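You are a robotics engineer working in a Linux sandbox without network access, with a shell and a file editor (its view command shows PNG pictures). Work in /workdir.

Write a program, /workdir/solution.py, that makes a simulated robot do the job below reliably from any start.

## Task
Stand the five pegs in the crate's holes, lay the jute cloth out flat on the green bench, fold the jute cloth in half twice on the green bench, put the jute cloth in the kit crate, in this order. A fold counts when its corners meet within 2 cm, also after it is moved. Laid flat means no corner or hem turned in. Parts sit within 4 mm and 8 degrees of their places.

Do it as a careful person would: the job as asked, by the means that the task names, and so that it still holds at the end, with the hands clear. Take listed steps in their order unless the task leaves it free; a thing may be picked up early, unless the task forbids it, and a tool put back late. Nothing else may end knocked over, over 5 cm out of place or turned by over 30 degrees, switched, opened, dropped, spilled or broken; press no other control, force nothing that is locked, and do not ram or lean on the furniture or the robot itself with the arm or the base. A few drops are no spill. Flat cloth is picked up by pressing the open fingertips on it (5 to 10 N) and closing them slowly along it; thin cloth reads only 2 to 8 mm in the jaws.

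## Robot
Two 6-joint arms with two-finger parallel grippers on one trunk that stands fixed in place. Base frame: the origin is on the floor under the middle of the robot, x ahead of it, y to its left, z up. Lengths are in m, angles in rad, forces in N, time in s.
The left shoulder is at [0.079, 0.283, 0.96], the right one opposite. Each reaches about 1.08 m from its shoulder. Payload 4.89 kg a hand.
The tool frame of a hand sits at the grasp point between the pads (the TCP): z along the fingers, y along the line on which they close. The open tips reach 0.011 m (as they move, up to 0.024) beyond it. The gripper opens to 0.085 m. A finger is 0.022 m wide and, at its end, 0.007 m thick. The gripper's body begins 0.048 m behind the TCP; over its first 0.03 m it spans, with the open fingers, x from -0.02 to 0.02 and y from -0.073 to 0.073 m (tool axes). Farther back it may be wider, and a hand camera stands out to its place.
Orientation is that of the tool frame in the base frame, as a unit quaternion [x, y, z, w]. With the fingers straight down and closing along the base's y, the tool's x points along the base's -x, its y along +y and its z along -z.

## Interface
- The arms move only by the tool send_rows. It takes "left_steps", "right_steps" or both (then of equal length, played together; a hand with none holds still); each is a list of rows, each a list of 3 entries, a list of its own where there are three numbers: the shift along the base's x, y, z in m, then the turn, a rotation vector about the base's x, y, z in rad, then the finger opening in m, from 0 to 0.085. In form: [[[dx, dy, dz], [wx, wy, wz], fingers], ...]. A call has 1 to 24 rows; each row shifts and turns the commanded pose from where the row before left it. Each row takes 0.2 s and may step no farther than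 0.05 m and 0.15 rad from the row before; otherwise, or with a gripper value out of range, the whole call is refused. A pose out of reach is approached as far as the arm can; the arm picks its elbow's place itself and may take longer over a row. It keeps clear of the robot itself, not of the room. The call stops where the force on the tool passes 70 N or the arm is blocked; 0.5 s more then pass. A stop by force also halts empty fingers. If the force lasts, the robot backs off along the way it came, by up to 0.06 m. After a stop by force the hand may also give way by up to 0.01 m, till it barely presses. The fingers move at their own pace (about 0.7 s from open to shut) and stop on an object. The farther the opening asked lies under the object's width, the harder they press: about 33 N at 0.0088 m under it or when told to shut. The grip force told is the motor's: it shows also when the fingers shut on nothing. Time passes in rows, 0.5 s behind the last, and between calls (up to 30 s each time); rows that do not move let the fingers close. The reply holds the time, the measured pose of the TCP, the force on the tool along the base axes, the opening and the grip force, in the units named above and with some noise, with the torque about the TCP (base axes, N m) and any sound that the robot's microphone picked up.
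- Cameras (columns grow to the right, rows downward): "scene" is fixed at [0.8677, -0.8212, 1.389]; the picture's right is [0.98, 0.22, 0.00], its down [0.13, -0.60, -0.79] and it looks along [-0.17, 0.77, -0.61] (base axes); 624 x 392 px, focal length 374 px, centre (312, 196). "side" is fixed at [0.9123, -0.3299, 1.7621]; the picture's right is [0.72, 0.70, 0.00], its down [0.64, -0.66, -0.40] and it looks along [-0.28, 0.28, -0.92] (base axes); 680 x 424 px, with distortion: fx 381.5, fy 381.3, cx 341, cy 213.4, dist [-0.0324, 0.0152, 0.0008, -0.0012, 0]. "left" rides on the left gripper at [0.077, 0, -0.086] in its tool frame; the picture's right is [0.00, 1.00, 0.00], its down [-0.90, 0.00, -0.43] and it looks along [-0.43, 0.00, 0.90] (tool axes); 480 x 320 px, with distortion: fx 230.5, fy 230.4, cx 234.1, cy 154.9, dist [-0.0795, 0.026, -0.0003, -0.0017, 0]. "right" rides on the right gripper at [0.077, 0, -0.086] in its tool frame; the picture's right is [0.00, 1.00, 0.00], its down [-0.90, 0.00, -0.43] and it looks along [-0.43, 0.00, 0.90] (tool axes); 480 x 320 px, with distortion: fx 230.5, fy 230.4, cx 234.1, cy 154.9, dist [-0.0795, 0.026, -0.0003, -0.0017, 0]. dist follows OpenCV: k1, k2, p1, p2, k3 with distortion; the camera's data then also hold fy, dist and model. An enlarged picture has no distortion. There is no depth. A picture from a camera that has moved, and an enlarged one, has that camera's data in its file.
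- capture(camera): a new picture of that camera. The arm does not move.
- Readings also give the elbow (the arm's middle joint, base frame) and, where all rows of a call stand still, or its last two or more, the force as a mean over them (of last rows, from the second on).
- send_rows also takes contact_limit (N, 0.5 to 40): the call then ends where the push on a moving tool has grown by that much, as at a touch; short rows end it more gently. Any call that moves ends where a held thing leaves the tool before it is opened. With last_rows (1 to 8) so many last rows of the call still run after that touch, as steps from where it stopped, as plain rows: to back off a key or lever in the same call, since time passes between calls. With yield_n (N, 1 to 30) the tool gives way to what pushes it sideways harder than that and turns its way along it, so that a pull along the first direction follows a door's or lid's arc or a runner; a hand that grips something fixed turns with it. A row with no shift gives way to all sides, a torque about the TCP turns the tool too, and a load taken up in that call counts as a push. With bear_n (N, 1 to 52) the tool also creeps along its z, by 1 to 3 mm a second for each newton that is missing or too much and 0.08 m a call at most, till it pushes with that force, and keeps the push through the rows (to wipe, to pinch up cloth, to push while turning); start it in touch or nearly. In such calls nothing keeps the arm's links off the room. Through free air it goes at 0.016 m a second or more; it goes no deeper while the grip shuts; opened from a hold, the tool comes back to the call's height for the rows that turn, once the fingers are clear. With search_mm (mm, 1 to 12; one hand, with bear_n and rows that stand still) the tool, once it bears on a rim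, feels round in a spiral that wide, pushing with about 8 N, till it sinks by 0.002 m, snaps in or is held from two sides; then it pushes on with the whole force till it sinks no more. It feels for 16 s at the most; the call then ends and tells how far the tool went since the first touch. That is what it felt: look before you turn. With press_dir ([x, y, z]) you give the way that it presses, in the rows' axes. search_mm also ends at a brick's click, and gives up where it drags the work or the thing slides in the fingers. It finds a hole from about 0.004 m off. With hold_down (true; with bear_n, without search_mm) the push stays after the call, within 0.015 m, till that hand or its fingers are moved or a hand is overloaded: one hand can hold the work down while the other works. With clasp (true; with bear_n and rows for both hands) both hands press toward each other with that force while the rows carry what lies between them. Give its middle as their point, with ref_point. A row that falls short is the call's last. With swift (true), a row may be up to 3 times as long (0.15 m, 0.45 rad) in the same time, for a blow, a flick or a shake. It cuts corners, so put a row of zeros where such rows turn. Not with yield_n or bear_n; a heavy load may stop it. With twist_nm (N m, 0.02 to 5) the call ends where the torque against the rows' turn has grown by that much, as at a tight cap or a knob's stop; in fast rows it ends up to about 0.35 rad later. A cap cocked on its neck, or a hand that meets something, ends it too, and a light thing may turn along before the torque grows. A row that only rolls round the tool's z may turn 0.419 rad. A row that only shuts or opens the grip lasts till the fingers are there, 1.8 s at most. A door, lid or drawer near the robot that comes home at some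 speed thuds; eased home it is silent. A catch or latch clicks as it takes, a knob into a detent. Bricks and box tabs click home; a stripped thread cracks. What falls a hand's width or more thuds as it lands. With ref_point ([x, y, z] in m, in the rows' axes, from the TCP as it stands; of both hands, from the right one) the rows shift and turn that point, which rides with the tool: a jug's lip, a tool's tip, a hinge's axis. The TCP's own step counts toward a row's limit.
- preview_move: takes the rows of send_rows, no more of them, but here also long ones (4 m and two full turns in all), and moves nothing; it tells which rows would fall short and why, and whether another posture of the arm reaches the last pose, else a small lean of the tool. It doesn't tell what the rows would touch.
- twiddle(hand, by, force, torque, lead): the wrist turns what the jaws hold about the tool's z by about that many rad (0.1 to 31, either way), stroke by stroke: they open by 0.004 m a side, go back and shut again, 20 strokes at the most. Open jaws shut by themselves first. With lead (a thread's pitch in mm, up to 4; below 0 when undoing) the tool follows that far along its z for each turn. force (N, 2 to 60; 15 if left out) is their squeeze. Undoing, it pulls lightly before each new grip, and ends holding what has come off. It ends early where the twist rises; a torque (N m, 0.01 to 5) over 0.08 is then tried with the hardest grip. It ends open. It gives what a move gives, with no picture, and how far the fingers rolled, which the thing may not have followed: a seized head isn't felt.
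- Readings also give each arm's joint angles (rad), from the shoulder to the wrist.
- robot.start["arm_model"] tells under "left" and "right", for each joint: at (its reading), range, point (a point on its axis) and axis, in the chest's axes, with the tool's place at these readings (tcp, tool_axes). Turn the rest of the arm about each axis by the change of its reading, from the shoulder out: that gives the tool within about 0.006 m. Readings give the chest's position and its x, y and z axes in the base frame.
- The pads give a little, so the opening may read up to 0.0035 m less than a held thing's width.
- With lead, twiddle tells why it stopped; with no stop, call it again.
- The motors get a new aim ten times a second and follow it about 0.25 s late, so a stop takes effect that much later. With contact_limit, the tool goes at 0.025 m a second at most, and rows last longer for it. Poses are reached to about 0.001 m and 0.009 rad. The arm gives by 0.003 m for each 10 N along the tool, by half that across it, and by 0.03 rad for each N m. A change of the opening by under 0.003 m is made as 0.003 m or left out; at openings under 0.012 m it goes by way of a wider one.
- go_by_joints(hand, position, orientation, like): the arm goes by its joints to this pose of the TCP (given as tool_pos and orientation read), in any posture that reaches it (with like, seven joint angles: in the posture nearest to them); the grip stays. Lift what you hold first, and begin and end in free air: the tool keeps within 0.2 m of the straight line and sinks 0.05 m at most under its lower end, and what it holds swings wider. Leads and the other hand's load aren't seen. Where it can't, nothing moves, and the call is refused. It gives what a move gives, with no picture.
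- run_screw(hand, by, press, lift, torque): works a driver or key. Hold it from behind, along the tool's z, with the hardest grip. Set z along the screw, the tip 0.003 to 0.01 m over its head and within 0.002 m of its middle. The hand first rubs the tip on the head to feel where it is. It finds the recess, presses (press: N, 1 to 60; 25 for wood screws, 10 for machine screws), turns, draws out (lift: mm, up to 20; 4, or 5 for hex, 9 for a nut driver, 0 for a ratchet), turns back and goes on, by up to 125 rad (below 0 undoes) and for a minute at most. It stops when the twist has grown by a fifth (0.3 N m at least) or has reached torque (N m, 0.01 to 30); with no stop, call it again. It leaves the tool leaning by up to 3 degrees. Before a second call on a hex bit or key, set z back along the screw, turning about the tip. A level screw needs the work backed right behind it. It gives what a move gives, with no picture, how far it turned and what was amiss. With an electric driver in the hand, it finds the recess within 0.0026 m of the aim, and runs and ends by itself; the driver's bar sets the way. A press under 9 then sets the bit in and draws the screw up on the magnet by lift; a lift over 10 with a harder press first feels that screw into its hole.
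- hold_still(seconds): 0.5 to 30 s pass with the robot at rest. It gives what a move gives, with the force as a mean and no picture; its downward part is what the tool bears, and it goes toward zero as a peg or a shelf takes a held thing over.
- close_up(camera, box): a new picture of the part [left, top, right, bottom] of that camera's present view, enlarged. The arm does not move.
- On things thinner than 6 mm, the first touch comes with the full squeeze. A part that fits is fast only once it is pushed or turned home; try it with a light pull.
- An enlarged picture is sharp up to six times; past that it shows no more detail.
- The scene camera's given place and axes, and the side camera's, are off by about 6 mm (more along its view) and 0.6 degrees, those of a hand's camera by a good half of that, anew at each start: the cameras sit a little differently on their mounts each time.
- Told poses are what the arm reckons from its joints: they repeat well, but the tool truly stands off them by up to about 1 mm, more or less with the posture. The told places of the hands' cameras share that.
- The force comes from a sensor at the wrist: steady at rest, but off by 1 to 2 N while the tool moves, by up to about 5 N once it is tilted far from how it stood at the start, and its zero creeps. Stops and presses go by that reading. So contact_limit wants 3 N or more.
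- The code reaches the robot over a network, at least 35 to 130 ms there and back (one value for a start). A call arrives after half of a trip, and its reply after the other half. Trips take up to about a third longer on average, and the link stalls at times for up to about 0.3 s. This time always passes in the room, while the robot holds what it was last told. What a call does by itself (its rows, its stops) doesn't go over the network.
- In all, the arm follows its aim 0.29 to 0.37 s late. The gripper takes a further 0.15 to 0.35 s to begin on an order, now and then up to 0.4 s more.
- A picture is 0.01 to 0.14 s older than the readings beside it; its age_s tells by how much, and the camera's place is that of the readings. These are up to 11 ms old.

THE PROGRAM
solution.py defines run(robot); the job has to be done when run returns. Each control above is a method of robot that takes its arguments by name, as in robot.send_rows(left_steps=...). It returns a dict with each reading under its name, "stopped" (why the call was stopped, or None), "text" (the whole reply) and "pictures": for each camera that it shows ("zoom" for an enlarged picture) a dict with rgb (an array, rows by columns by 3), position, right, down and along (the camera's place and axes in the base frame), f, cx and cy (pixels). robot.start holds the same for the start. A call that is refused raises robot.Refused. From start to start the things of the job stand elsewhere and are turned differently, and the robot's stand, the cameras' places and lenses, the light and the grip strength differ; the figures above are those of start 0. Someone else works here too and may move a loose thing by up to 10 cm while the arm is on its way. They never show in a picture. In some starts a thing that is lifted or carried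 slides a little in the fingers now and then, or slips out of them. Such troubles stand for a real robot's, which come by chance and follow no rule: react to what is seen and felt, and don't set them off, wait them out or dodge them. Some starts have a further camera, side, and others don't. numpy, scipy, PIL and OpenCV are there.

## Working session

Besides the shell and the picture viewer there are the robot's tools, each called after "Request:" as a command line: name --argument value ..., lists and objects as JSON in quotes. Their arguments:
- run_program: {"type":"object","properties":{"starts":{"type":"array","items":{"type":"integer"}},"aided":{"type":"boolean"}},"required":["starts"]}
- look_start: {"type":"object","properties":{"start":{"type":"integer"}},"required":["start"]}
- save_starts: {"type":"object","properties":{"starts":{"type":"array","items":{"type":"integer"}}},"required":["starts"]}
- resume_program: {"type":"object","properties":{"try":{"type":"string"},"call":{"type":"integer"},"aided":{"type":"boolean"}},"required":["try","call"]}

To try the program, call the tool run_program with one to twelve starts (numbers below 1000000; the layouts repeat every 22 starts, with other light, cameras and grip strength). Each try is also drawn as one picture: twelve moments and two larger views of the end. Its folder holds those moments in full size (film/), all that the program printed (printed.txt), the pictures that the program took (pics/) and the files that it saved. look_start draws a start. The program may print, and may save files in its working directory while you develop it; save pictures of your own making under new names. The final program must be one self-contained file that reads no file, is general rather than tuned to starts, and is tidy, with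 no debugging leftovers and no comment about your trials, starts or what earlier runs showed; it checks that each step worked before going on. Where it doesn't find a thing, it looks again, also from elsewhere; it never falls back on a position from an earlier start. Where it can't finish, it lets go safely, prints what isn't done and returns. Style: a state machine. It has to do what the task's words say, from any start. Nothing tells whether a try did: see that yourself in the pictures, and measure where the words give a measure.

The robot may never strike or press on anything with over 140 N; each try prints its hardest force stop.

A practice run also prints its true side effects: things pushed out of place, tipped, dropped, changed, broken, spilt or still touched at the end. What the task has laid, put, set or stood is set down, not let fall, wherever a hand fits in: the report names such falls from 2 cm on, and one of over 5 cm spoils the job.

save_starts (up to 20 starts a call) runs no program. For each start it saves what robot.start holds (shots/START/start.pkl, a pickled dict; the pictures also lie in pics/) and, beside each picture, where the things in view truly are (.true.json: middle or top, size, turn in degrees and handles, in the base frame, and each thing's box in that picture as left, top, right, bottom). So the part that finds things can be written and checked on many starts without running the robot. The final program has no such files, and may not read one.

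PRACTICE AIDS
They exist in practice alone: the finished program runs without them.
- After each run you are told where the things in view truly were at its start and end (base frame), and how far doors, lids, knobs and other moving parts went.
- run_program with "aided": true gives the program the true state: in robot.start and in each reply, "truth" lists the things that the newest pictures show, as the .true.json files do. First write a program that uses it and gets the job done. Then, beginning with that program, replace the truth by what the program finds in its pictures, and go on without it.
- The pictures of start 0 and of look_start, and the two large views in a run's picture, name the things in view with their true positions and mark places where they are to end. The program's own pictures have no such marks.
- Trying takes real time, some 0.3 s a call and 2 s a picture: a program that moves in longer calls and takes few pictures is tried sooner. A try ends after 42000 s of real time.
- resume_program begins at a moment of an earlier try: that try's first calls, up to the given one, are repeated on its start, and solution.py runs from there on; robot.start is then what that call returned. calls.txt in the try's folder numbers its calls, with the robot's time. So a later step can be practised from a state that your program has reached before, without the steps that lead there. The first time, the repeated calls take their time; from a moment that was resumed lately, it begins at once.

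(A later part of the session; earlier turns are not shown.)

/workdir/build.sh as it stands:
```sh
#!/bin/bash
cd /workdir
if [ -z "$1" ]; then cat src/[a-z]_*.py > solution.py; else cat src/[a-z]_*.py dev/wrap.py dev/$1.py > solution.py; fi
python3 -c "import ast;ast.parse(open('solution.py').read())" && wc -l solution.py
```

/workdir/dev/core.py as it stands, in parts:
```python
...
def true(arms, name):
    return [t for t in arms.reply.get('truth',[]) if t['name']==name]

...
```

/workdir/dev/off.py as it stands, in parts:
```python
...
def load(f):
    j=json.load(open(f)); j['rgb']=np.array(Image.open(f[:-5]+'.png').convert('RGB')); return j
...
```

```bash
cd /workdir && cat src/a_head.py src/d_arms.py src/g_run.py
```

```text
"""Stands five pegs in the crate's holes, spreads the jute cloth, folds it twice and lays it in the crate.

The left hand draws each peg by its head and passes it to the right hand, which sets it.  Whenever the
cloth has to be lifted it is first slid a little over the bench's front edge, so that the jaws can take
it by its faces without curling a corner.  Every place comes from the pictures of the two hand cameras;
the bench is taken to stand square to the robot.
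"""
import re
from collections import Counter, namedtuple
from contextlib import suppress
from itertools import combinations

import cv2
import numpy as np
from scipy import ndimage, optimize
from scipy.spatial.transform import Rotation

STEPS = ("stand the pegs in the crate", "lay the cloth flat", "fold it once", "fold it twice", "put it in the crate")
HANDS = ("left", "right")
SIDE = {"left": 1, "right": -1}
X, Y, Z = np.eye(3)

# Sizes of the robot and of the things, in metres.
FULL_GAP = 0.085
ARM_LENGTH, WRIST_OFFSET, WRIST_LINK, HAND_LENGTH = 0.805, 0.133, 0.1, 0.242
PEG_COUNT = 5
PEG_SPAN = 0.101  # from the middle of the head to the tip
HEAD_WIDTH, SHAFT_WIDTH = 0.024, 0.009
HOLE_PITCH, HOLE_DEPTH, RAIL_HEIGHT = 0.048, 0.035, 0.040
PEG_LEAN = 0.015  # how far a standing peg's head may seem off its hole
HEAD_HEIGHT = RAIL_HEIGHT - HOLE_DEPTH + PEG_SPAN  # over the bench, in the block as in the crate
CRATE_LENGTH, CRATE_WIDTH, RAIL_WIDTH, CRATE_WALL = 0.33, 0.24, 0.044, 0.006
CLOTH_LENGTH, CLOTH_WIDTH = 0.436, 0.355
CLOTH_SHAPES = ((CLOTH_LENGTH, CLOTH_WIDTH), (CLOTH_LENGTH / 2, CLOTH_WIDTH), (CLOTH_LENGTH / 2, CLOTH_WIDTH / 2))
BLOCK_RIM = 0.022  # from a peg to the block's side

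# How things are held: lengths in metres, angles in radians.
HEAD_PITCH = 0.3  # between the left hand and a peg that it draws
SHAFT_PITCH = 0.9  # between the right hand and a peg that it sets
SHAFT_GRIP = 0.045  # from the head to the right hand's grip
EDGE_PITCH = 1.15  # of a hand that takes cloth at the bench's edge
OVERHANG = 0.024
HEM_INSET = 0.012  # from the cloth's side to the middle of a finger
PRESS_ROWS = 12  # still rows in which the fingertips settle on the cloth
CLOSING = (0.06, 0.048, 0.036, 0.024, 0.013, 0, 0)  # the openings by which one finger closes on the other
SIDE_PITCH = 0.5  # of the hand that takes the once folded cloth by its side
SIDE_GRIP, SIDE_DEPTH = 0.062, 0.034  # from the crease to that grip, and from the side to its fingertips
SPRING_BACK = (0.012, 0.006, 0)  # how far inside their place the near corners are let go, as they spring outward
# The second fold: the part of the way gone, and the near hand's height, part of its half roll, and pitch.
FOLD_ARC = ((0.25, 0.1, 0.33, 1.5), (0.5, 0.135, 0.52, 1.57), (0.72, 0.1, 0.72, 1.55), (0.86, 0.05, 0.92, 1.4),
            (0.94, 0.022, 1, 1.3), (1, 0.016, 1, 1.25))

MOST_SETBACKS, MOST_VISITS = 8, 16  # in the whole job, and to one state


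class Setback(Exception):
    """A step did not work out; the job looks again and goes on from what it finds."""


def unit(v):
    return np.asarray(v, float) / np.linalg.norm(v)


def at(point, z):
    return np.array([point[0], point[1], z], float)


def heading(v):
    return float(np.arctan2(v[1], v[0]))


def distance(a, b):
    return np.linalg.norm(np.subtract(a, b), axis=-1)


def nearest(points, goal, within):
    """The point nearest to goal, or None if none is that near."""
    return min((p for p in points if distance(p, goal) < within), key=lambda p: distance(p, goal), default=None)


# ---------------------------------------------------------------- moving

Pose = namedtuple("Pose", "pos rot gap", defaults=(None, None, None))  # what is left out stays as it is


def upright(yaw):
    """Fingers straight down; at yaw 0 they close along y and the camera is on the robot's side."""
    return Rotation.from_euler("z", yaw) * Rotation.from_quat([0, 1, 0, 0])


def lean(rot, toward, angle):
    """rot with the fingers swung toward a level direction."""
    return Rotation.from_rotvec(np.cross(unit(toward), Z) * angle) * rot


def pitched(toward, angle):
    """Fingers swung toward a level direction, closing across it, with the camera beneath them."""
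    return lean(upright(heading(toward)), toward, angle)


def edgewise(side, pitch=0.0):
    """Fingers swung forward, closing in the plane of that swing; side +1 has the camera on the right."""
    return lean(upright(side * np.pi / 2), X, pitch)


def tip_reach(gap):
    """How far the fingertips stand beyond the TCP."""
    return np.interp(gap, (0.02, 0.04, 0.06, FULL_GAP), (0.024, 0.022, 0.0185, 0.011))


def by_tips(tips, rot, gap=None):
    return Pose(tips - rot.apply(Z) * tip_reach(gap or 0), rot, gap)


def rolled(tips, roll, pitch):
    """The pose of shut fingers that took cloth at the bench's edge and have since made that part of a half roll."""
    return by_tips(tips, edgewise(1, pitch) * Rotation.from_rotvec(Z * np.pi * roll))


def shifted(pose, shift):
    return pose._replace(pos=pose.pos + shift)


class Arms:
    """Both arms: their latest readings, their cameras, and moves along straight legs."""

    def __init__(self, robot):
        self.robot = robot
        self.reply = robot.start
        self.asked = dict.fromkeys(HANDS, FULL_GAP)
        self.loaded = set()
        self.cameras = {}
        chest = np.array(robot.start["chest position"])
        self.shoulder = {hand: chest + robot.start["arm_model"][hand]["point"][0] for hand in HANDS}

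    def pos(self, hand):
        return np.array(self.reply[hand + "_tool_pos"])

    def rot(self, hand):
        return Rotation.from_quat(self.reply[hand + "_orientation"])

    def gap(self, hand):
        return self.reply[hand + "_finger_gap"]

    def tips(self, hand):
        return self.pos(hand) + self.rot(hand).apply(Z) * tip_reach(self.gap(hand))

    def to_tool(self, hand, points):
        return self.rot(hand).inv().apply(points - self.pos(hand))

    def to_base(self, hand, points):
        return self.pos(hand) + self.rot(hand).apply(points)

    def holds(self, hand):
        return self.asked[hand] == 0 and self.gap(hand) > 0.0007

    def outward(self, hand, point):
        return unit(at(point - self.shoulder[hand], 0))

    def reaches(self, hand, pose):
        fingers = pose.rot.apply(Z)
        wrist = pose.pos - HAND_LENGTH * fingers - self.shoulder[hand]
        out = np.sqrt(max(wrist[0] ** 2 + wrist[1] ** 2 - WRIST_OFFSET ** 2, 0))
        plane = heading(wrist) + SIDE[hand] * np.arctan2(WRIST_OFFSET, out)
        pitch = np.arctan2(fingers @ (np.cos(plane), np.sin(plane), 0), -fingers[2])
        return np.hypot(out - WRIST_LINK * np.cos(pitch), wrist[2] - WRIST_LINK * np.sin(pitch)) < ARM_LENGTH

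    def reaching(self, hand, tips, rot, gap=None, toward=X):
        """The pose with the fingertips there, leaning as much further as the arm's length asks."""
        for angle in np.arange(0, 0.91, 0.05):
            pose = by_tips(np.asarray(tips), lean(rot, toward, angle), gap)
            if self.reaches(hand, pose):
                break
        return pose

    def short_of(self, hand, pos):
        """The hand as it is turned now at pos, or as much nearer to its shoulder as the arm's length asks."""
        poses = (Pose(pos - back * self.outward(hand, pos), self.rot(hand)) for back in np.arange(0, 0.3, 0.01))
        return next((pose for pose in poses if self.reaches(hand, pose)), Pose())

    def capture(self, hand):
        return self.robot.capture(camera=hand)["pictures"][hand]

    def look(self, hand):
        view = View(self.capture(hand), *self.cameras[hand])
        if self.asked[hand] == FULL_GAP:
            view.hide_fingers(self.pos(hand), self.rot(hand))
        return view

    def rows(self, paths, steps):
        """The rows of each hand from where it stands, and the leg that each row belongs to."""
        now = {hand: Pose(self.pos(hand), self.rot(hand), self.asked[hand]) for hand in paths}
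        rows, legs = {hand: [] for hand in paths}, []
        for leg, step in enumerate(steps):
            changes = {}
            for hand, path in paths.items():
                goal = Pose(*(old if new is None else new for new, old in zip(path[leg], now[hand])))
                changes[hand] = goal.pos - now[hand].pos, (goal.rot * now[hand].rot.inv()).as_rotvec()
                now[hand] = goal
            count = max(int(max(np.linalg.norm(shift) / step, np.linalg.norm(turn) / 0.14)) + 1
                        for shift, turn in changes.values())
            for hand, (shift, turn) in changes.items():
                rows[hand] += [[(shift / count).tolist(), (turn / count).tolist(), float(now[hand].gap)]] * count
            legs += [leg] * count
        return rows, legs

    def follow(self, paths, step=0.045, **options):
        """Takes the hands through their poses in time with each other; step is the way per row, or one for each leg.

        Returns whether a contact_limit ended the move.
        """
        steps = np.broadcast_to(step, len(next(iter(paths.values()))))
        rows, legs = self.rows(paths, steps)
        for first in range(0, len(legs), 24):
            sent = {hand: rows[hand][first:first + 24] for hand in paths}
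            self.reply = self.robot.send_rows(**{hand + "_steps": sent[hand] for hand in paths}, **options)
            stopped, text = self.reply["stopped"], self.reply["text"]
            cut = re.search(r"stopped in row (\d+)", text)
            row = min(first + int(cut[1]) if cut else first + 24, len(legs)) - 1
            self.asked.update({hand: rows[hand][row][2] for hand in paths})
            self.loaded -= {hand for hand in paths if self.asked[hand] > 0}
            for hand in self.loaded:
                if not self.holds(hand):
                    raise Setback(f"the {hand} hand lost its hold")
            if "out of reach" in text:
                raise Setback("a place is out of reach")
            if stopped and "left the tool" in stopped and not options and len(legs) > row + 1:
                return self.follow({hand: self.rest_of(path, legs[row]) for hand, path in paths.items()},
                                   steps[legs[row]:])
            if stopped and "contact_limit" in options:
                return True
            if stopped:
                raise Setback(stopped)
        return False

    @staticmethod
    def rest_of(path, leg):
        """The path from that leg on, its first pose filled in from the earlier ones."""
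        filled = (next((value for value in reversed(values) if value is not None), None)
                  for values in zip(*path[:leg + 1]))
        return [Pose(*filled), *path[leg + 1:]]

    def move(self, step=0.045, **goals):
        """Takes the hands straight to their poses and lets them settle."""
        self.follow({hand: [goal, Pose()] for hand, goal in goals.items()}, step)

    def feel(self, hand, goal, step, force):
        """Moves gently; returns whether the hand, or what it holds, met something on the way."""
        return self.follow({hand: [goal]}, step, contact_limit=force)

    def confirm_grip(self, hand, least, most):
        if not least < self.gap(hand) < most:
            raise Setback(f"the {hand} hand did not get hold")
        self.loaded.add(hand)


    # ---- setbacks

    def resting(self):
        """Poses in which the hands are clear of everything and of each other."""
        return {hand: Pose(np.array([self.front + 0.08, self.crate.left + 0.2 + SIDE[hand] * 0.35, self.top + 0.28]),
                           upright(0), FULL_GAP) for hand in HANDS}

    def withdraw(self, hands):
        """Opens those hands, draws them back along their fingers, and rests them."""
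        arms = self.arms
        if not hands:
            return
        arms.follow({hand: [Pose(gap=max(arms.asked[hand], 0.04))] for hand in hands})
        backs = {hand: arms.pos(hand) - 0.04 * arms.rot(hand).apply(Z) + 0.015 * Z for hand in hands}
        arms.follow({hand: [arms.short_of(hand, back), arms.short_of(hand, at(back, max(back[2], self.top + 0.2)))]
                     for hand, back in backs.items()}, (0.02, 0.03))
        for hand in sorted(hands, key=lambda hand: distance(arms.pos(hand), self.resting()[hand].pos)):
            arms.move(**{hand: self.resting()[hand]})

    def secure_peg(self):
        """Rests the empty hands and lifts a peg that is still held; returns the hand that has it."""
        arms = self.arms
        holder = next((hand for hand in ("right", "left") if hand in arms.loaded and arms.holds(hand)), None)
        arms.loaded &= {holder}
        self.withdraw([hand for hand in HANDS if hand != holder])
        if holder:
            arms.move(0.02, **{holder: Pose(at(arms.pos(holder), self.top + 0.2))})
        return holder

    def recover_peg(self):
        """A peg that is still held gets two more tries and is then laid down."""
        holder = self.secure_peg()
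        if holder is None:
            return self.choose_peg
        self.fumbles += 1
        if self.fumbles > 2:
            self.fumbles = 0
            self.lay_peg(holder)
            return self.choose_peg
        if holder == "left":
            return self.pass_peg
        self.read_crate()
        return self.set_peg

    def recover_cloth(self):
        """Lays down what is still held of the cloth; one hand trails it across the lane, which shows a long edge."""
        arms = self.arms
        holders = [hand for hand in arms.loaded if arms.holds(hand) and arms.tips(hand)[2] > self.top + 0.02]
        arms.loaded = set()
        self.withdraw([hand for hand in HANDS if hand not in holders])
        if len(holders) == 1:
            hand, side = holders[0], SIDE[holders[0]]
            way = [(self.front + 0.18, self.lane() + side * y, self.top + z) for y, z in ((-0.1, 0.52), (0.19, 0.03))]
            arms.follow({hand: [arms.reaching(hand, tips, edgewise(side, 0.2)) for tips in way]}, 0.03)
        elif holders:
            tips = np.array([arms.tips(hand) for hand in holders])
            shift = (0.6 * (tips[:, 2].min() - self.top), 0, self.top + 0.02 - tips[:, 2].min())
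            arms.follow({hand: [Pose(arms.pos(hand) + shift)] for hand in holders}, 0.03)
        self.withdraw(holders)
        return self.judge_cloth

    def recover(self):
        if self.front is None:
            return self.survey
        return self.recover_cloth if self.done else self.recover_peg

    def give_up(self):
        """Lays down what is held and takes the hands clear."""
        arms = self.arms
        if self.front is not None:
            with suppress(Setback, arms.robot.Refused):
                if self.done:
                    self.recover_cloth()
                elif self.secure_peg():
                    self.lay_peg(*arms.loaded)
            with suppress(Setback, arms.robot.Refused):
                self.withdraw(HANDS)

    # ---- the machine

    def run(self):
        state, visits, setbacks = self.survey, Counter(), 0
        while state:
            visits[state] += 1
            if visits[state] > MOST_VISITS or setbacks > MOST_SETBACKS:
                state = self.give_up
            try:
                state = state()
            except (Setback, self.arms.robot.Refused) as setback:
                print(f"{state.__name__}: {setback}")
                state, setbacks = self.recover(), setbacks + 1
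        if self.done < len(STEPS):
            print("Not done:", "; ".join(STEPS[self.done:]))


def run(robot):
    Job(robot).run()
```

```bash
cd /workdir && cat src/f_cloth.py; ls runs | tail -20; cat dev/ho.py; cat dev/r_pegs4.py; cat dev/wrap.py
```

```text
    # ---- cloth

    def wooden_things(self):
        return self.crate, block_under(self.drawn)

    def lane(self):
        """The y of the middle of the cloth's place between crate and block."""
        crate, block = self.wooden_things()
        least, most = crate.left + CLOTH_WIDTH / 2 + 0.05, block.right - CLOTH_WIDTH / 2 - 0.025
        return np.clip(-0.01, least, most) if least < most else (least + most) / 2

    def see_cloth(self, height=0.27):
        """Looks at the cloth with a hand over each of its sides, or over its middle once it is small."""
        arms = self.arms
        middle = np.array([self.front + 0.25, self.lane(), self.top + 0.002 + 0.002 * max(self.folds, 0)])
        sides = {"right": -CLOTH_WIDTH / 4} if self.folds == 2 else {"left": 0.17, "right": -0.17}
        arms.move(**self.resting() | {hand: arms.reaching(hand, middle + (-0.17, y, height), lean(upright(0), X, -0.15),
                                                          FULL_GAP) for hand, y in sides.items()})
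        views = [arms.look(hand) for hand in sides]
        self.cloth = find_cloth(views, level_grid(middle, 0.33, 0.42), self.wooden_things())
        return near_hem(self.cloth)

    def judge_cloth(self):
        """Measures the cloth and goes on with what its shape calls for."""
        self.see_cloth()
        lengths, widths, missing = measure_cloth(self.cloth)
        overhanging = self.cloth[:, 0].min() < self.front + 0.002
        for folds, (length, width) in enumerate(CLOTH_SHAPES[:self.folds + 1]):
            slack = 0.02 if folds else 0.015
            if np.allclose(widths, width, atol=slack) and lengths.max() < length + slack:
                if overhanging and lengths.min() > length - 0.09:
                    self.folds = folds
                    return self.draw_onto_bench
                if lengths.min() > length - slack and missing < slack * 0.7:
                    self.folds, self.done = folds, 2 + folds
                    return (self.fold_once, self.fold_twice, self.stow)[folds]
        self.folds, self.done = -1, 1
        return self.spread

    def slide(self, strokes, rots, gap=0.0):
        """Presses the fingertips on the cloth and takes it along; strokes holds each hand's start and end."""
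        arms, poses = self.arms, {}
        for hand, (start, end) in strokes.items():
            rot = arms.reaching(hand, at(start if start[0] > end[0] else end, self.top + 0.04), rots[hand]).rot
            poses[hand] = by_tips(at(start, self.top + 0.009), rot, gap)
        arms.follow({hand: [shifted(pose, 0.05 * Z), pose] for hand, pose in poses.items()}, (0.045, 0.02))
        arms.follow({hand: [Pose()] * PRESS_ROWS + [Pose(arms.pos(hand) + at(end - start, 0)), Pose()]
                     for hand, (start, end) in strokes.items()}, 0.015, bear_n=6)
        arms.follow({hand: [Pose(arms.pos(hand) + 0.05 * Z)] for hand in strokes}, 0.02)

    def draw_onto_bench(self):
        arms, far = self.arms, far_corners(self.cloth)
        shift = X * max(self.front + 0.015 + CLOTH_SHAPES[self.folds][0] - min(end[0] for end in far.values()), 0.01)
        if self.folds == 2:
            spot = at((self.front + 0.12, self.cloth[:, 1].mean() - 0.02), self.top)
            self.slide({"right": (spot, spot + shift)}, {"right": upright(0)}, FULL_GAP)
            return self.judge_cloth
        spots = {hand: at(far[hand] - (0.04, SIDE[hand] * 0.03, 0), self.top) for hand in HANDS}
        while not all(arms.reaches(hand, by_tips(spots[hand] + shift + 0.04 * Z, edgewise(SIDE[hand], pitch)))
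                      for hand, pitch in (("left", 0.75), ("right", 0.5))):
            spots = {hand: spot - 0.01 * X for hand, spot in spots.items()}
        self.slide({hand: (spot, spot + shift) for hand, spot in spots.items()},
                   {hand: edgewise(SIDE[hand], 0.3) for hand in HANDS})
        return self.judge_cloth

    def overhang_hem(self):
        """Slides the near hem over the bench's edge, square and in the lane; returns its corners.

        A hem that hangs over the edge already is first drawn back, as it does not show how far it hangs.
        """
        hem = narrowed(near_hem(self.cloth))
        for _ in range(6):
            width, across = distance(*hem.values()), unit(hem["left"] - hem["right"])
            if width < 0.7 * CLOTH_WIDTH:
                raise Setback("the cloth's near hem does not lie free")
            hanging, strokes = min(end[0] for end in hem.values()) < self.front + 0.002, {}
            for hand in HANDS:
                start = hem[hand] + np.cross(across, Z) * (OVERHANG + 0.016) - SIDE[hand] * 0.023 * across
                end = at((self.front + 0.016, self.lane() + SIDE[hand] * (width / 2 - 0.023)), self.top)
                strokes[hand] = start, start + 0.08 * X if hanging else end
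            self.slide(strokes, {hand: lean(edgewise(SIDE[hand]), SIDE[hand] * Y, 0.1) for hand in HANDS})
            hem = narrowed(self.see_cloth(0.2))
            if not hanging and all(0.007 < self.front - end[0] < OVERHANG + 0.009 for end in hem.values()):
                return hem
        raise Setback("the cloth does not slide over the bench's edge")

    def take_overhang(self, ys, sides=SIDE):
        """Brings a finger up under the overhanging cloth and closes the other one down on it."""
        def jaw(hand, x, z, gap):
            rot = edgewise(sides[hand], EDGE_PITCH)
            lower_tip = np.array([self.front + x, ys[hand], self.top + z])
            return by_tips(lower_tip + gap / 2 * np.array([np.cos(EDGE_PITCH), 0, np.sin(EDGE_PITCH)]), rot, gap)

        way = ((-0.045, 0.03), (-0.045, -0.035), (-0.01, -0.034), (-0.003, -0.02), (-0.003, -0.003))
        self.arms.follow({hand: [jaw(hand, x, z, CLOSING[0]) for x, z in way] for hand in ys},
                         (0.045, 0.025, 0.015, 0.012, 0.012))
        self.arms.follow({hand: [jaw(hand, *way[-1], was)._replace(gap=gap) for was, gap in zip(CLOSING, CLOSING[1:])]
                          for hand in ys})
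        for hand in ys:
            self.arms.confirm_grip(hand, 0.0007, 0.012)

    def take_hem(self):
        """Takes the near hem by its corners and hangs the cloth with its lower end over the front edge."""
        hem = self.overhang_hem()
        ys = {hand: hem[hand][1] - SIDE[hand] * HEM_INSET for hand in HANDS}
        self.take_overhang(ys)
        self.carry(ys, [(0, 0.05, EDGE_PITCH - 0.1)], 0.025)
        self.carry(ys, [(0.1, 0.28, 0.45), (0.11, 0.45, 0.05), (-0.05, 0.45, 0), (-0.05, 0.37, 0), (0.05, 0.33, 0)])
        return hem, ys

    def carry(self, ys, way, step=0.045):
        """Moves the held hem; way lists its distance from the front edge, its height and the least pitch."""
        self.arms.follow({hand: [self.arms.reaching(hand, (self.front + x, ys[hand], self.top + z),
                                                    edgewise(SIDE[hand], pitch)) for x, z, pitch in way]
                          for hand in HANDS}, step)

    def spread(self):
        """Drags the hanging cloth over the front edge and lays it down toward the back of the bench."""
        arms = self.arms
        _, ys = self.take_hem()
        end = CLOTH_LENGTH - 0.014
        while not all(arms.reaches(hand, by_tips(np.array([self.front + end + 0.015, ys[hand], self.top + 0.04]),
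                                                 edgewise(SIDE[hand], 0.6))) for hand in HANDS):
            end -= 0.005
        self.carry(ys, [(end - 0.08, 0.08, 0.3), (end, 0.028, 0.5)], (0.045, 0.025))
        arms.follow({hand: [Pose(gap=0.03)] for hand in HANDS})
        self.carry(ys, [(end + 0.03, 0.06, 0.5), (end - 0.1, 0.2, 0.3)], (0.02, 0.045))
        self.folds = 0
        return self.judge_cloth

    def fold_once(self):
        """Lays the lower half of the hanging cloth on the bench and brings the held hem back onto the free one."""
        arms = self.arms
        hem, ys = self.take_hem()
        self.carry(ys, [(0.3, 0.22, 0.3), (0.27, 0.15, 0.2), (0.13, 0.1, 0.25), (0.13, 0.1, 0.25)],
                   (0.035, 0.03, 0.03, 0.03))
        free = {}
        for hand in HANDS:
            points = level_grid(np.array([self.front + 0.02, hem[hand][1], self.top + 0.002]), 0.08, 0.06)
            free[hand] = corner(find_cloth([arms.look(hand)], points, self.wooden_things()), -X, SIDE[hand] * Y)
        self.lay_hem(hem, free)
        self.folds = 1
        return self.judge_cloth

    def lay_hem(self, taken, places):
        """Lays the held corners, which were taken where taken says, on those places and lets go."""
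        arms, paths = self.arms, {}
        across = unit(places["left"] - places["right"])
        inward = np.cross(across, Z)
        for hand in HANDS:
            spot = places[hand] + inward * (self.front + 0.006 - taken[hand][0]) - SIDE[hand] * HEM_INSET * across
            rot = upright(heading(inward) + SIDE[hand] * np.pi / 2)
            paths[hand] = [by_tips(at(spot + inward * x, self.top + z), lean(rot, inward, pitch))
                           for x, z, pitch in ((0.02, 0.04, 0.6), (0, 0.018, 0.8))]
        arms.follow(paths, (0.03, 0.02))
        arms.follow({hand: [Pose(gap=0.015), Pose(arms.pos(hand) + (-0.035, 0, 0.01)),
                            Pose(arms.pos(hand) + (-0.05, 0, 0.14))] for hand in HANDS}, (0.02, 0.02, 0.045))

    def take_side(self, near, far):
        """Raises the near corners in the right hand so that a finger of the left one can go in under the cloth."""
        def jaw(y, z, gap=CLOSING[0]):
            rot = lean(upright(0), -Y, SIDE_PITCH)
            return by_tips(far + (-SIDE_GRIP, y, z) - rot.apply(Y) * gap / 2, rot, gap)

        arms, last = self.arms, (-0.046, 0.024)
        arms.follow({"right": [rolled(near + (0.003, -0.003, 0.04), 0.08, 1.25),
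                               rolled(near + (0.03, -0.05, 0.11), 0.3, 1.6)], "left": [Pose(), jaw(0.03, 0.12)]}, 0.025)
        arms.follow({"left": [jaw(0.005, 0.016), jaw(-0.008, 0.006), jaw(-0.026, 0.006), Pose()]},
                    (0.03, 0.015, 0.015, 0.015))
        arms.follow({"right": [rolled(near + (0.003, -0.025, 0.06), 0.18, 1.35), Pose()], "left": [jaw(*last), Pose()]},
                    0.02)
        arms.follow({"left": [jaw(*last, was)._replace(gap=gap) for was, gap in zip(CLOSING, CLOSING[1:])]})
        arms.confirm_grip("left", 0.0007, 0.012)

    def fold_twice(self):
        """Lays the left half on the right one; the right hand holds its two near corners and rolls over with them."""
        arms = self.arms
        hem = self.overhang_hem()
        far = {hand: at(end, self.top) for hand, end in far_corners(self.cloth).items()}
        arms.move(left=Pose(far["left"] + (0, 0.06, 0.22), upright(0), CLOSING[0]))
        self.take_overhang({"right": hem["left"][1] - HEM_INSET}, {"right": 1})
        start = {"right": at(arms.tips("right"), self.top), "left": far["left"] - (SIDE_GRIP, SIDE_DEPTH, 0)}
        end = {"right": start["right"] + hem["right"] - hem["left"] + 2 * HEM_INSET * Y + SPRING_BACK,
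               "left": far["right"] + (-SIDE_GRIP, SIDE_DEPTH, 0)}

        def far_hand(tips, pitch, gap=None):
            return arms.reaching("left", tips, lean(upright(0), -Y, pitch), gap, arms.outward("left", end["left"]))

        paths = {hand: [] for hand in HANDS}
        for part, height, roll, pitch in FOLD_ARC:
            spot = {hand: start[hand] + part * (end[hand] - start[hand]) for hand in HANDS}
            paths["right"].append(rolled(spot["right"] + height * Z, roll, pitch))
            paths["left"].append(far_hand(spot["left"] + (0.008 + 0.85 * height) * Z, SIDE_PITCH - 0.6 * part))
        self.take_side(start["right"], far["left"])
        arms.follow(paths, 0.03)
        arms.follow({"left": [Pose(gap=0.04)]})
        arms.follow({"left": [far_hand(end["left"] + (0, -0.02, 0.022), -0.1, 0.04),
                              far_hand(end["left"] + (0, -0.034, 0.04), 0, 0.04)]}, 0.012)
        near, clear = arms.pos("right"), arms.pos("left") + (-0.02, 0.05, 0.1)
        arms.follow({"right": [Pose(gap=0.015), Pose(near + (-0.04, 0, 0.012)), Pose(near + (-0.05, 0, 0.12))],
                     "left": [Pose(), Pose(clear), Pose()]}, (0.02, 0.02, 0.045))
        arms.move(left=Pose(clear + 0.3 * Y, pitched(X, 0.5)))
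        self.folds = 2
        return self.judge_cloth

    def stow(self):
        """Takes the folded cloth where its four corners meet, hangs it, and lays it down across the crate."""
        arms = self.arms
        for _ in range(3):
            near = corner(self.cloth, -X, -Y)
            spot = near + (0.05, 0.06, 0)
            self.slide({"right": (spot, at((self.front + 0.025, spot[1]), self.top))}, {"right": upright(0)}, FULL_GAP)
            self.see_cloth(0.2)
            near = corner(self.cloth, -X, -Y)
            if self.front - near[0] > 0.014:
                break
        else:
            raise Setback("the cloth does not slide over the bench's edge")
        self.empty_crate = self.read_crate()
        arms.move(right=Pose(near + (-0.03, 0, 0.2), edgewise(1, 0.6)))
        self.take_overhang({"right": near[1] + 0.018}, {"right": 1})
        crate, grip = self.crate, at(arms.tips("right"), self.top)
        size, held = np.array([CLOTH_LENGTH, CLOTH_WIDTH, 0]) / 2, at(grip - near, 0)
        turn = Rotation.from_euler("z", heading(crate.along))
        length, out = np.linalg.norm(size - held), unit(size - held)
        end, lay = crate.floor + turn.apply(held - size / 2 + 0.02 * X), turn.apply(out)

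        def poses(origin, way, stations, turn=Rotation.identity()):
            return [arms.reaching("right", origin + way * along + Z * up, turn * edgewise(1, pitch))
                    for along, up, pitch in stations]

        lift = poses(grip, out, ((0, 0.04, 1.06), (0.1, 0.18, 0.52), (0.17, length + 0.03, 0.25),
                                 (0.2, length + 0.07, 0.25)))
        lower = poses(end, lay, ((length + 0.012, length + 0.06, 0.25), (length + 0.012, length + 0.015, 0.25),
                                 (length - 0.03, length - 0.025, 0.25), (0.09, 0.11, 0.25), (0.018, 0.04, 0.15),
                                 (-0.002, 0.009, 0.15)), turn)
        arms.follow({"right": lift + lower[:1]}, (0.02, 0.035, 0.035, 0.035, 0.03))
        arms.follow({"right": lower[1:]}, (0.02, 0.02, 0.03, 0.02, 0.02))
        low = arms.pos("right")
        arms.follow({"right": [Pose(gap=0.035), Pose(low + 0.05 * Z), Pose(low + 0.18 * Z)]}, (0.02, 0.02, 0.045))
        return self.check_crate

    def check_crate(self):
        """The job is done when the cloth lies within the crate's walls and the pegs still stand."""
        view, crate = self.read_crate(), self.crate
        inside = newly_covered(self.empty_crate, view, level_grid(crate.floor, 0.135, 0.11))
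        around = level_grid(crate.middle, 0.2, 0.16)
        outside = morph(is_brown(view.colours(around)) & ~crate.covers(around, 0.012), cv2.MORPH_OPEN, 4)
        if inside < 0.6 * np.prod(CLOTH_SHAPES[2]) or outside.sum() > 500:
            raise Setback("the cloth does not lie in the crate")
        self.done = 0 if self.free else len(STEPS)
        return None
077_start223
078_start223
078_start231
078_start232
078_start233
078_start234
078_start235
078_start236
078_start237
078_start238
078_start239
078_start240
078_start241
079_start108
079_start61
079_start67
079_start75
080_start1
080_start16
080_start8
import json,glob,sys,numpy as np
np.set_printoptions(suppress=True,precision=1,linewidth=200)
for f in sorted(glob.glob(f'runs/{sys.argv[1]}_*/log.jsonl')):
    print(f); s=''
    for l in open(f):
        j=json.loads(l)
        if j.get('tag')=='feel': s+=f" {j['hand'][0]}{j['force']}:{int(j['r'])} {j['short']*1000:.1f}"+(f" F{np.linalg.norm(j['dF'],axis=1)}" if j['force']==8 and j['hand']=='right' else '')
        if j.get('tag')=='closed': s+=f" closed {np.array(j['gaps'])*1000} F{np.linalg.norm(j['dF'],axis=1)} p{j['pitch']:.2f}"
        if j.get('tag')=='see_peg': s+=' t'+str([q[3] for q in j['pegs'] if q[2]>0.81])
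        if j.get('tag')=='set_peg': print(s,j['crate']); s=''
def run(robot):
    job,spy=spied(robot); A=job.arms
    feel=A.feel; cg=A.confirm_grip; n=[0]
    def f(hand,goal,step,force):
        F0=[A.reply[h+'_ft_force'] for h in HANDS]
        r=feel(hand,goal,step,force)
        log(tag='feel',t=spy.clock,n=spy.n,hand=hand,r=r,force=force,short=distance(A.pos(hand),goal.pos),dF=np.array([A.reply[h+'_ft_force'] for h in HANDS])-F0,pegs=[[*t['centre'],t['tilt']] for t in spy.things('ground peg')])
        job.F0=F0
        return r
    def g(hand,a,b):
        if hand=='right':
            log(tag='closed',t=spy.clock,n=spy.n,gaps=[A.gap(h) for h in HANDS],dF=np.array([A.reply[h+'_ft_force'] for h in HANDS])-job.F0,pitch=job.peg_pitch())
            n[0]+=1
            if n[0] in(1,5): zoom(job,spy,job.meeting_point()-0.02*Z,0.08)
        cg(hand,a,b)
    A.feel=f; A.confirm_grip=g
    job.judge_cloth=lambda:None
    job.run()


# ======== dev wrapper
import json as _json
def log(**k):
    with open('log.jsonl','a') as f: f.write(_json.dumps(k,default=lambda o:np.round(o,4).tolist())+'\n')
class Spy:
    def __init__(s,r): s.r=r; s.start=r.start; s.Refused=r.Refused; s.truth=r.start.get('truth',[]); s.clock=r.start['clock']; s.n=0
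    def __getattr__(s,name):
        def call(**k):
            rep=getattr(s.r,name)(**k); s.n+=1; s.truth=rep.get('truth',s.truth); s.clock=rep.get('clock',s.clock)
            if name=='send_rows':
                odd=[l for l in rep["text"].split("\n") if not l.startswith(("clock","left_","right_","chest","left joints","right joints","stops so far"))]
                odd=[o for o in odd if 'changed by as much' not in o]; odd=[] if odd==s.__dict__.get('last') and len(odd)==1 else odd; s.last=odd or s.__dict__.get('last')
                if 'bear_n' in k: log(tag='bear',t=s.clock,n=s.n,gaps=[rep[h+'_finger_gap'] for h in HANDS],f=[rep[h+'_ft_force'] for h in HANDS],p=[rep[h+'_tool_pos'] for h in HANDS])

                if odd: log(t=s.clock,n=s.n,odd=odd)
            return rep
        return call
    def things(s,name): return [t for t in s.truth if t['name']==name]
def spied(robot):
    spy=Spy(robot); job=Job(spy); A=job.arms
    def truth():
        c=spy.things('jute cloth'); k=[t for t in spy.things('kit crate') if 'centre' in t]
        return dict(C=c[0]['own_corners'] if c else None,Q=c[0]['corners'] if c else None,open=c[0]['lies_open'] if c else None,crate=[*k[0]['centre'],k[0]['yaw']] if k else None,
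                    pegs=[[*t['centre'],t['tilt']] for t in spy.things('ground peg')])
    def hook(name,extra=None):
        f=getattr(job,name)
        def g(*a,**k):
            try: r=f(*a,**k)
            except Setback as e:
                log(tag=name,t=spy.clock,n=spy.n,setback=str(e),gaps=[A.gap(h) for h in HANDS],**truth()); raise
            log(tag=name,t=spy.clock,n=spy.n,gaps=[A.gap(h) for h in HANDS],**truth(),**(extra(r,*a) if extra else {})); return r
        g.__name__=name; setattr(job,name,g)
    hook('survey',lambda r:dict(top=job.top,front=job.front,holes=job.crate.holes,cams={h:np.r_[c[0],c[1]] for h,c in A.cameras.items()}))
    hook('read_crate',lambda r:dict(holes=job.crate.holes,free=job.free))
    hook('take_peg',lambda r,h,p,g,w:dict(peg=p))
    hook('measure_fallen',lambda r,h:dict(peg=r))
    hook('see_peg',lambda r,v,l=None:dict(peg=A.to_base('right',job.peg),level=l))
    hook('see_cloth',lambda r,*a:dict(near=r,far=far_corners(job.cloth),lane=round(job.lane(),3),area=len(job.cloth)))
    hook('judge_cloth',lambda r:dict(sizes=np.hstack(measure_cloth(job.cloth)),next=r.__name__))
    for n in ('choose_peg','draw_peg','pass_peg','set_peg','find_fallen','pick_fallen','lay_peg','recover_peg','recover_cloth','take_overhang','spread','fold_once','fold_twice','take_side','stow','check_crate','draw_onto_bench'): hook(n)
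    return job,spy
def zoom(job,spy,p,half=0.13,cam='scene'):
    spy.__dict__.setdefault('sv',{})
    if cam not in spy.sv: spy.sv[cam]=View(spy.capture(camera=cam)['pictures'][cam])
    v=spy.sv[cam]; c=v.pixels(np.array(p)); r=half*v.focus[0]/distance(p,v.pos)
    spy.close_up(camera=cam,box=np.clip([c[0]-r,c[1]-r*0.7,c[0]+r,c[1]+r*0.7],0,v.rgb.shape[1::-1]*2).astype(int).tolist())
def mark(job,spy,name=''):
    c=spy.things('jute cloth')
    if c: log(tag='mark',t=spy.clock,n=spy.n,name=name,gaps=[job.arms.gap(h) for h in HANDS],C=c[0]['own_corners'],open=c[0]['lies_open'],f=[job.arms.reply[h+'_ft_force'] for h in HANDS],tips=[job.arms.tips(h) for h in HANDS])
```

```bash
cd /workdir && cat src/b_view.py src/c_see.py; for d in runs/080_*; do echo $d; head -c 2500 $d/printed.txt; done
```

```text
# ---------------------------------------------------------------- cameras

class View:
    """A picture with its camera.

    mount is the camera's shift and turn from its told place, in its own axes.  Colours are given
    relative to green, the bench's colour in this camera, which takes out the light and the colour cast.
    """

    def __init__(self, picture, mount=np.zeros(6), green=1.0):
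        told = np.array([picture["right"], picture["down"], picture["along"]], float)
        self.rgb = (np.asarray(picture["rgb"]) / green).astype(np.float32)
        self.pos = np.asarray(picture["position"], float) + mount[:3] @ told
        self.axes = Rotation.from_rotvec(mount[3:]).as_matrix().T @ told
        self.focus = np.array([picture["f"], picture.get("fy", picture["f"])], float)
        self.centre = np.array([picture["cx"], picture["cy"]], float) - 0.5
        self.dist = picture.get("dist", np.zeros(5))

    def pixels(self, points):
        local = (points - self.pos) @ self.axes.T
        x, y = np.moveaxis(local[..., :2] / np.maximum(local[..., 2:], 1e-3), -1, 0)
        k1, k2, p1, p2, k3 = self.dist
        r2 = np.minimum(x * x + y * y, 3.0)
        radial = 1 + r2 * (k1 + r2 * (k2 + r2 * k3))
        bent = np.stack([x * radial + 2 * p1 * x * y + p2 * (r2 + 2 * x * x),
                         y * radial + 2 * p2 * x * y + p1 * (r2 + 2 * y * y)], -1)
        return np.clip(bent, -9, 9) * self.focus + self.centre

    def colours(self, points):
        """The colours at a two-dimensional array of points; black where they are out of the picture."""
        return cv2.remap(self.rgb, self.pixels(points).astype(np.float32), None, cv2.INTER_LINEAR)

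    def ray(self, point):
        return self.pos, unit(point - self.pos)

    def hide_fingers(self, pos, rot):
        """Blacks out the corners of the picture in which the fully open fingers stand."""
        tips = pos + rot.apply([(0.012, side * (FULL_GAP / 2 - 0.006), 0.012) for side in (-1, 1)])
        (left, row), (right, _) = self.pixels(tips).astype(int)
        self.rgb[row:, :left] = self.rgb[row:, right:] = 0


def mount_error(pictures, pos, rot):
    """How a hand's camera sits off its told place, from the outline of the fully open pads.

    Only edges that show in all the pictures count; pos and rot are the hand's pose at the last one.
    """
    stretches = (((-0.011, 0, -0.012), (-0.011, 0, 0.006)), ((-0.006, 0, 0.0112), (0.006, 0, 0.0112)),
                 ((0.0103, 0.001, 0.0093), (0.0103, 0.006, 0.0093)))
    outline = pos + rot.apply([(point + Y * FULL_GAP / 2) * (1, finger, 1)
                               for ends in stretches for finger in (-1, 1) for point in np.linspace(*ends, 10)])
    edges = np.min([sum(ndimage.gaussian_gradient_magnitude(np.float32(picture["rgb"])[..., k], 1) for k in range(3))
                    for picture in pictures], axis=0)
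    drawing = pictures[-1] | {"rgb": np.sqrt(edges)}

    def mount(values):
        return np.r_[values[:3], 0, 0, 20 * values[3]]

    def match(values, shifts):
        view = View(drawing, mount(values))
        return view.colours(outline - shifts[:, None] @ view.axes).sum(-1)

    shifts = np.mgrid[-12:13, -12:13, -18:19].reshape(3, -1).T * 0.001
    rough = np.r_[shifts[np.argmax(match(np.zeros(4), shifts))], 0]
    fit = optimize.minimize(lambda values: -match(values, np.zeros((1, 3)))[0], rough, method="Nelder-Mead",
                            options={"initial_simplex": rough + 0.0005 * np.eye(5, 4), "xatol": 2e-5, "fatol": 0.1})
    return mount(fit.x)


def bench_green(pictures):
    pixels = np.concatenate([np.reshape(p["rgb"], (-1, 3)) for p in pictures]).astype(float)
    green = pixels[pixels[:, 1] > 1.12 * np.maximum(pixels[:, 0], pixels[:, 2]) + 3]
    if len(green) < len(pixels) / 50:
        raise Setback("the green bench is not in sight")
    return np.median(green, axis=0)


# ---------------------------------------------------------------- finding things

def tints(colours):
    """Red and blue relative to green, and the brightness; all three are 1 on the bench."""
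    red, green, blue = np.moveaxis(colours + 0.05, -1, 0)
    return red / green, blue / green, green / 1.05


def is_bench(colours):
    red, blue, bright = tints(colours)
    return (red < 1.18) & (blue < 1.17) & (blue > 0.7) & (bright > 0.2)


def is_yellow(colours, glossy=False):
    """A glossy yellow may be the paler the brighter it is."""
    red, blue, bright = tints(colours)
    return (red > 1.25) & (blue < (np.clip(0.2 + 0.4 * bright, 0.66, 0.9) if glossy else 0.58))


def is_brown(colours):
    red, blue, _ = tints(colours)
    return (red > 1.3) & (blue > 0.55) & (blue < 1.1)


def disc(radius):
    return cv2.getStructuringElement(cv2.MORPH_ELLIPSE, (2 * radius + 1,) * 2)


def morph(mask, how, radius):
    return cv2.morphologyEx(mask.astype(np.uint8), how, disc(radius)) > 0


def regions(mask):
    """The connected parts of a mask as index arrays, largest first."""
    labels, _ = ndimage.label(mask)
    return sorted(ndimage.value_indices(labels, ignore_value=0).values(), key=lambda cells: -len(cells[0]))


def level_grid(middle, half_x, half_y):
    """The points of a level rectangle, a millimetre apart, with x along the first axis."""
    x, y = np.arange(-half_x, half_x, 0.001), np.arange(-half_y, half_y, 0.001)
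    return middle + x[:, None, None] * X + y[None, :, None] * Y


def find_front(view, middle):
    """The x of the bench's front edge, near middle; None if it does not show."""
    points = level_grid(middle, 0.2, 0.25)
    colours = view.colours(points)
    parts = regions(morph(is_bench(colours), cv2.MORPH_OPEN, 3))
    if not parts:
        return None
    rows, columns = parts[0]
    first = ndimage.minimum(rows, columns, np.unique(columns))
    row = int(np.median(first))
    if row < 10 or np.mean(np.abs(first - row) < 4) < 0.4 or not colours[row - 10, len(colours[0]) // 2].any():
        return None
    return points[row, 0, 0] - 0.0005


def find_holes(view, middle, half_x, half_y):
    """Middles of the round dark spots in pale wood, on the level of middle."""
    points = level_grid(middle, half_x, half_y)
    colours = view.colours(points)
    shade = np.log(colours[..., 0] + 0.1)
    ring = disc(10) - np.pad(disc(8), 2)
    rim = cv2.erode(ndimage.gaussian_filter(shade, 1), ring)
    deep = (rim - ndimage.gaussian_filter(shade, 2) > 0.15) & (rim > 0.15)
    holes = []
    for cells in regions(deep):
        hole = points[cells].mean(0)
        near = distance(points, hole) < 0.009
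        weight = np.clip((np.percentile(shade[near], 70) - shade[near] - 0.08) / 0.15, 0, 1)
        if weight.sum() > 30 and np.average(is_yellow(colours[near]), weights=weight) < 0.5:
            holes.append(np.average(points[near], axis=0, weights=weight))
    return holes


def find_heads(view, middle, half_x, half_y):
    """Middles of the heads of standing pegs, on the level of middle."""
    points = level_grid(middle, half_x, half_y)
    room = ndimage.distance_transform_edt(ndimage.binary_fill_holes(is_yellow(view.colours(points), True)))
    return [np.average(points[cells], axis=0, weights=room[cells] - 9) for cells in regions(room > 9.5)]


def find_row(points, slack, within):
    """Five evenly spaced places from right to left with one of the points at each; None if there are none."""
    rows = []
    for first, last in combinations(sorted(points, key=lambda p: p[1]), 2):
        if abs(distance(first, last) / (HOLE_PITCH * (PEG_COUNT - 1)) - 1) < slack:
            found = [nearest(points, place, within) for place in np.linspace(first, last, PEG_COUNT)]
            if all(p is not None for p in found):
                steps = np.arange(PEG_COUNT)
                step, start = np.polyfit(steps, found, 1)
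                row = start + steps[:, None] * step
                rows.append((distance(row, found).sum(), row))
    return min(rows, key=lambda r: r[0])[1] if rows else None


def find_tip(view, peg):
    """The ray to the tip of a held peg that is about where peg (head, tip) says; None if it does not show."""
    axis, sight = unit(peg[1] - peg[0]), unit(peg[1] - view.pos)
    side = unit(np.cross(axis, sight))
    ahead = np.cross(sight, side)
    along, across = np.arange(-0.016, 0.025, 0.00025), np.arange(-0.012, 0.012, 0.00025)
    points = peg[1] + along[:, None, None] * ahead + across[None, :, None] * side
    parts = [cells for cells in regions(is_yellow(view.colours(points))) if cells[0].min() == 0]
    if not parts or not 20 < parts[0][0].max() < len(along) - 2:
        return None
    rows, columns = parts[0]
    end = along[rows.max()] - 0.002 * abs(axis @ sight)
    return view.ray(peg[1] + end * ahead + across[columns[rows > rows.max() - 16]].mean() * side)


def find_lying(view, middle, half_x, half_y):
    """Head and tip of each yellow thing that looks like a single peg lying on the level of middle."""
    points = level_grid(middle, half_x, half_y)
    pegs = []
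    for cells in regions(morph(is_yellow(view.colours(points)), cv2.MORPH_CLOSE, 3)):
        spots = points[cells]
        if not 350 < len(spots) < 2500:
            continue
        axis = np.linalg.eigh(np.cov(spots.T))[1][:, -1]
        along, across = np.array([axis, np.cross(Z, axis)]) @ (spots - spots.mean(0)).T
        if np.ptp(across[along > along.max() - 0.015]) > np.ptp(across[along < along.min() + 0.015]):
            along = -along
        head = (along < along.min() + 0.03) & (np.abs(across) > 0.007)
        if 0.06 < np.ptp(along) < 0.15 and head.any():
            pegs.append(np.array([spots[head].mean(0), spots[along > along.max() - 0.002].mean(0)]))
    return pegs


def fit_peg(guess, slack, head_rays=(), tip_rays=(), tip_level=None):
    """Head and tip of a peg from rays to them; slack tells how far each may be from the guess."""
    def misfit(values):
        peg = values.reshape(2, 3)
        terms = [((peg - guess) / np.reshape(slack, (2, 1))).ravel(), [(distance(*peg) - PEG_SPAN) / 0.001]]
        for end, rays in zip(peg, (head_rays, tip_rays)):
            terms += [np.cross(end - origin, way) / 0.0005 for origin, way in rays]
        if tip_level is not None:
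            terms.append([(peg[1, 2] - tip_level) / 0.0002])
        return np.concatenate(terms)

    return optimize.least_squares(misfit, np.ravel(guess), x_scale=0.001).x.reshape(2, 3)


class Footprint:
    """A rectangle on the bench; left and right are the y of its outermost corners."""

    def __init__(self, middle, along, length, width):
        self.middle, self.along, self.across = middle, along, np.cross(Z, along)
        self.half = np.array([length, width]) / 2
        self.left, self.right = middle[1] + np.array([1, -1]) * (self.half @ np.abs([along[1], along[0]]))

    def covers(self, points, margin):
        offset = (points - self.middle) @ np.array([self.along, self.across]).T
        return (np.abs(offset) < self.half + margin).all(-1)


class Crate(Footprint):
    """The crate, placed by the row of holes in its near rail (from right to left)."""

    def __init__(self, holes):
        self.holes, self.rail = holes, holes.mean(0)
        along = np.cross(unit(holes[-1] - holes[0]), Z)
        super().__init__(self.rail + along * (CRATE_LENGTH - RAIL_WIDTH) / 2, along, CRATE_LENGTH, CRATE_WIDTH)
        self.floor = at(self.middle + along * (RAIL_WIDTH - CRATE_WALL) / 2, self.rail[2] - HOLE_DEPTH)


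def block_under(heads):
    middle, size, turn = cv2.minAreaRect(np.float32(heads)[:, :2].copy())
    return Footprint(at(middle, 0), Rotation.from_euler("z", turn, degrees=True).apply(X), *np.add(size, 2 * BLOCK_RIM))


def find_cloth(views, points, others):
    """Those of the points that the cloth covers; others are the footprints of the wooden things."""
    brown = np.any([is_brown(view.colours(points)) for view in views], axis=0)
    for other in others:
        brown &= ~other.covers(points, 0.008)
    parts = regions(morph(morph(brown, cv2.MORPH_OPEN, 3), cv2.MORPH_ERODE, 2))
    if not parts or len(parts[0][0]) < 1000:
        raise Setback("the cloth is not in sight")
    return points[parts[0]]


def newly_covered(before, after, points):
    """The area of pale wood at those points that cloth has come to cover between two pictures."""
    gain = tints(after.colours(points))[0] - tints(before.colours(points))[0]
    return (ndimage.gaussian_filter(gain, 2) > 0.06).sum() * 1e-6


def corner(points, a, b):
    """The corner of a patch whose two edges there face the ways a and b."""
    near = points[distance(points, points[np.argmax(points @ (a + b))]) < 0.022]
    return a * (near @ a).max() + b * (near @ b).max() + Z * near[0, 2]


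def near_hem(cloth):
    """The two ends of the cloth's longest straight edge that faces the robot."""
    hull = cv2.approxPolyDP(cv2.convexHull(cloth[:, :2].astype(np.float32)), 0.008, True)[:, 0]
    edges = np.roll(hull, -1, 0) - hull
    across = -unit(at(edges[np.argmin(edges[:, 1])], 0))
    return {hand: corner(cloth, np.cross(Z, across), SIDE[hand] * across) for hand in HANDS}


def narrowed(hem):
    """The hem, or of a much longer edge a part that is as long as a hem."""
    edge = hem["left"] - hem["right"]
    return hem | {"left": hem["right"] + unit(edge) * CLOTH_WIDTH} if np.linalg.norm(edge) > 1.1 * CLOTH_WIDTH else hem


def far_corners(cloth):
    return {hand: corner(cloth, X, SIDE[hand] * Y) for hand in HANDS}


def measure_cloth(cloth):
    """The lengths of its two sides, the widths of its two ends, and how much of a corner is missing at most."""
    near, far = near_hem(cloth), far_corners(cloth)
    return (np.array([distance(near[hand], far[hand]) for hand in HANDS]),
            np.array([distance(*ends.values()) for ends in (near, far)]),
            max(distance(cloth, end).min() for end in (*near.values(), *far.values())))

runs/080_start1
pass_peg: a place is out of reach
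pass_peg: a place is out of reach
pass_peg: a place is out of reach
pass_peg: a place is out of reach
pass_peg: a place is out of reach
Not done: lay the cloth flat; fold it once; fold it twice; put it in the crate
runs/080_start16
Not done: lay the cloth flat; fold it once; fold it twice; put it in the crate
runs/080_start8
Not done: lay the cloth flat; fold it once; fold it twice; put it in the crate
```

```bash
cd /workdir && ./build.sh && ls shots | tr '\n' ' '; cat dev/ed.py; grep -h "out of reach" runs/080_start1/log.jsonl | head -3 | cut -c1-600; grep -h '"survey"' runs/080_*/log.jsonl | cut -c1-100; python3 - <<'E'
import json,glob
f=glob.glob('shots/1/pics/*scene*.true.json')[0]
for t in json.load(open(f)) if isinstance(json.load(open(f)),list) else json.load(open(f))['things']:
    print({k:v for k,v in t.items() if k in('name','centre','yaw','size')})
E
```

```text
1215 solution.py
0 1 10 11 12 13 14 15 16 17 18 19 2 20 21 22 23 24 25 26 27 28 29 3 30 31 32 33 34 35 36 37 38 39 4 5 6 7 8 9 def sub(path,old,new):
    s=open(path).read(); assert s.count(old)==1,(path,s.count(old),old); open(path,'w').write(s.replace(old,new))
def between(path,a,b,new):
    s=open(path).read(); assert s.count(a)==1,(path,a); i=s.index(a); j=s.index(b,i+1) if b else len(s); open(path,'w').write(s[:i]+new+s[j:])
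{"t": 39.3, "n": 36, "odd": ["left hand out of reach, approached as far as the arm can: row 2 (row 2: joint 3 at its end (1 is at the shoulder); short by 0.011 m and 0.0 rad)"]}
{"tag": "pass_peg", "t": 39.3, "n": 36, "setback": "a place is out of reach", "gaps": [0.0448, 0.009], "C": [[0.655, 0.008, 0.741], [0.742, -0.325, 0.742], [0.747, -0.22, 0.742], [0.814, -0.041, 0.744]], "Q": [[0.872, 0.063, 0.744], [0.655, 0.008, 0.741], [0.742, -0.325, 0.742], [0.946, -0.27, 0.746]], "open": 0.56, "crate": [0.87, -0.47, 0.76, -90.0], "pegs": [[0.849, -0.098, 0.854, 1], [0.744, 0.188, 0.798, 3], [0.796, 0.157, 0.798, 3], [0.811, 0.215, 0.798, 3], [0.863, 0.184, 0.798, 3]]}
{"t": 93.6, "n": 71, "odd": ["left hand out of reach, approached as far as the arm can: row 2 (row 2: joint 3 at its end (1 is at the shoulder); short by 0.01 m and 0.0 rad)"]}
{"tag": "survey", "t": 11.9, "n": 16, "gaps": [0.0851, 0.0851], "C": [[0.655, 0.008, 0.741], [0.742,
{"tag": "survey", "t": 10.7, "n": 16, "gaps": [0.0851, 0.0851], "C": [[0.734, 0.187, 0.741], [0.658,
{"tag": "survey", "t": 11.2, "n": 16, "gaps": [0.0852, 0.0852], "C": [[0.658, 0.272, 0.741], [0.693,
{'name': 'ground peg', 'centre': [0.729, 0.13, 0.798], 'size': [0.024, 0.024, 0.106], 'yaw': -68.0}
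{'name': 'ground peg', 'centre': [0.744, 0.188, 0.798], 'size': [0.024, 0.024, 0.106], 'yaw': -68.0}
{'name': 'ground peg', 'centre': [0.796, 0.157, 0.798], 'size': [0.024, 0.024, 0.106], 'yaw': -68.0}
{'name': 'ground peg', 'centre': [0.811, 0.215, 0.798], 'size': [0.024, 0.024, 0.106], 'yaw': -68.0}
{'name': 'ground peg', 'centre': [0.863, 0.184, 0.798], 'size': [0.024, 0.024, 0.106], 'yaw': -68.0}
{'name': 'jute cloth', 'centre': [0.834, -0.111, 0.743]}
{'name': 'green bench', 'size': [1.27, 0.54], 'yaw': -90.0}
{'name': 'kit crate', 'size': [0.228, 0.279], 'yaw': -90.0}
```

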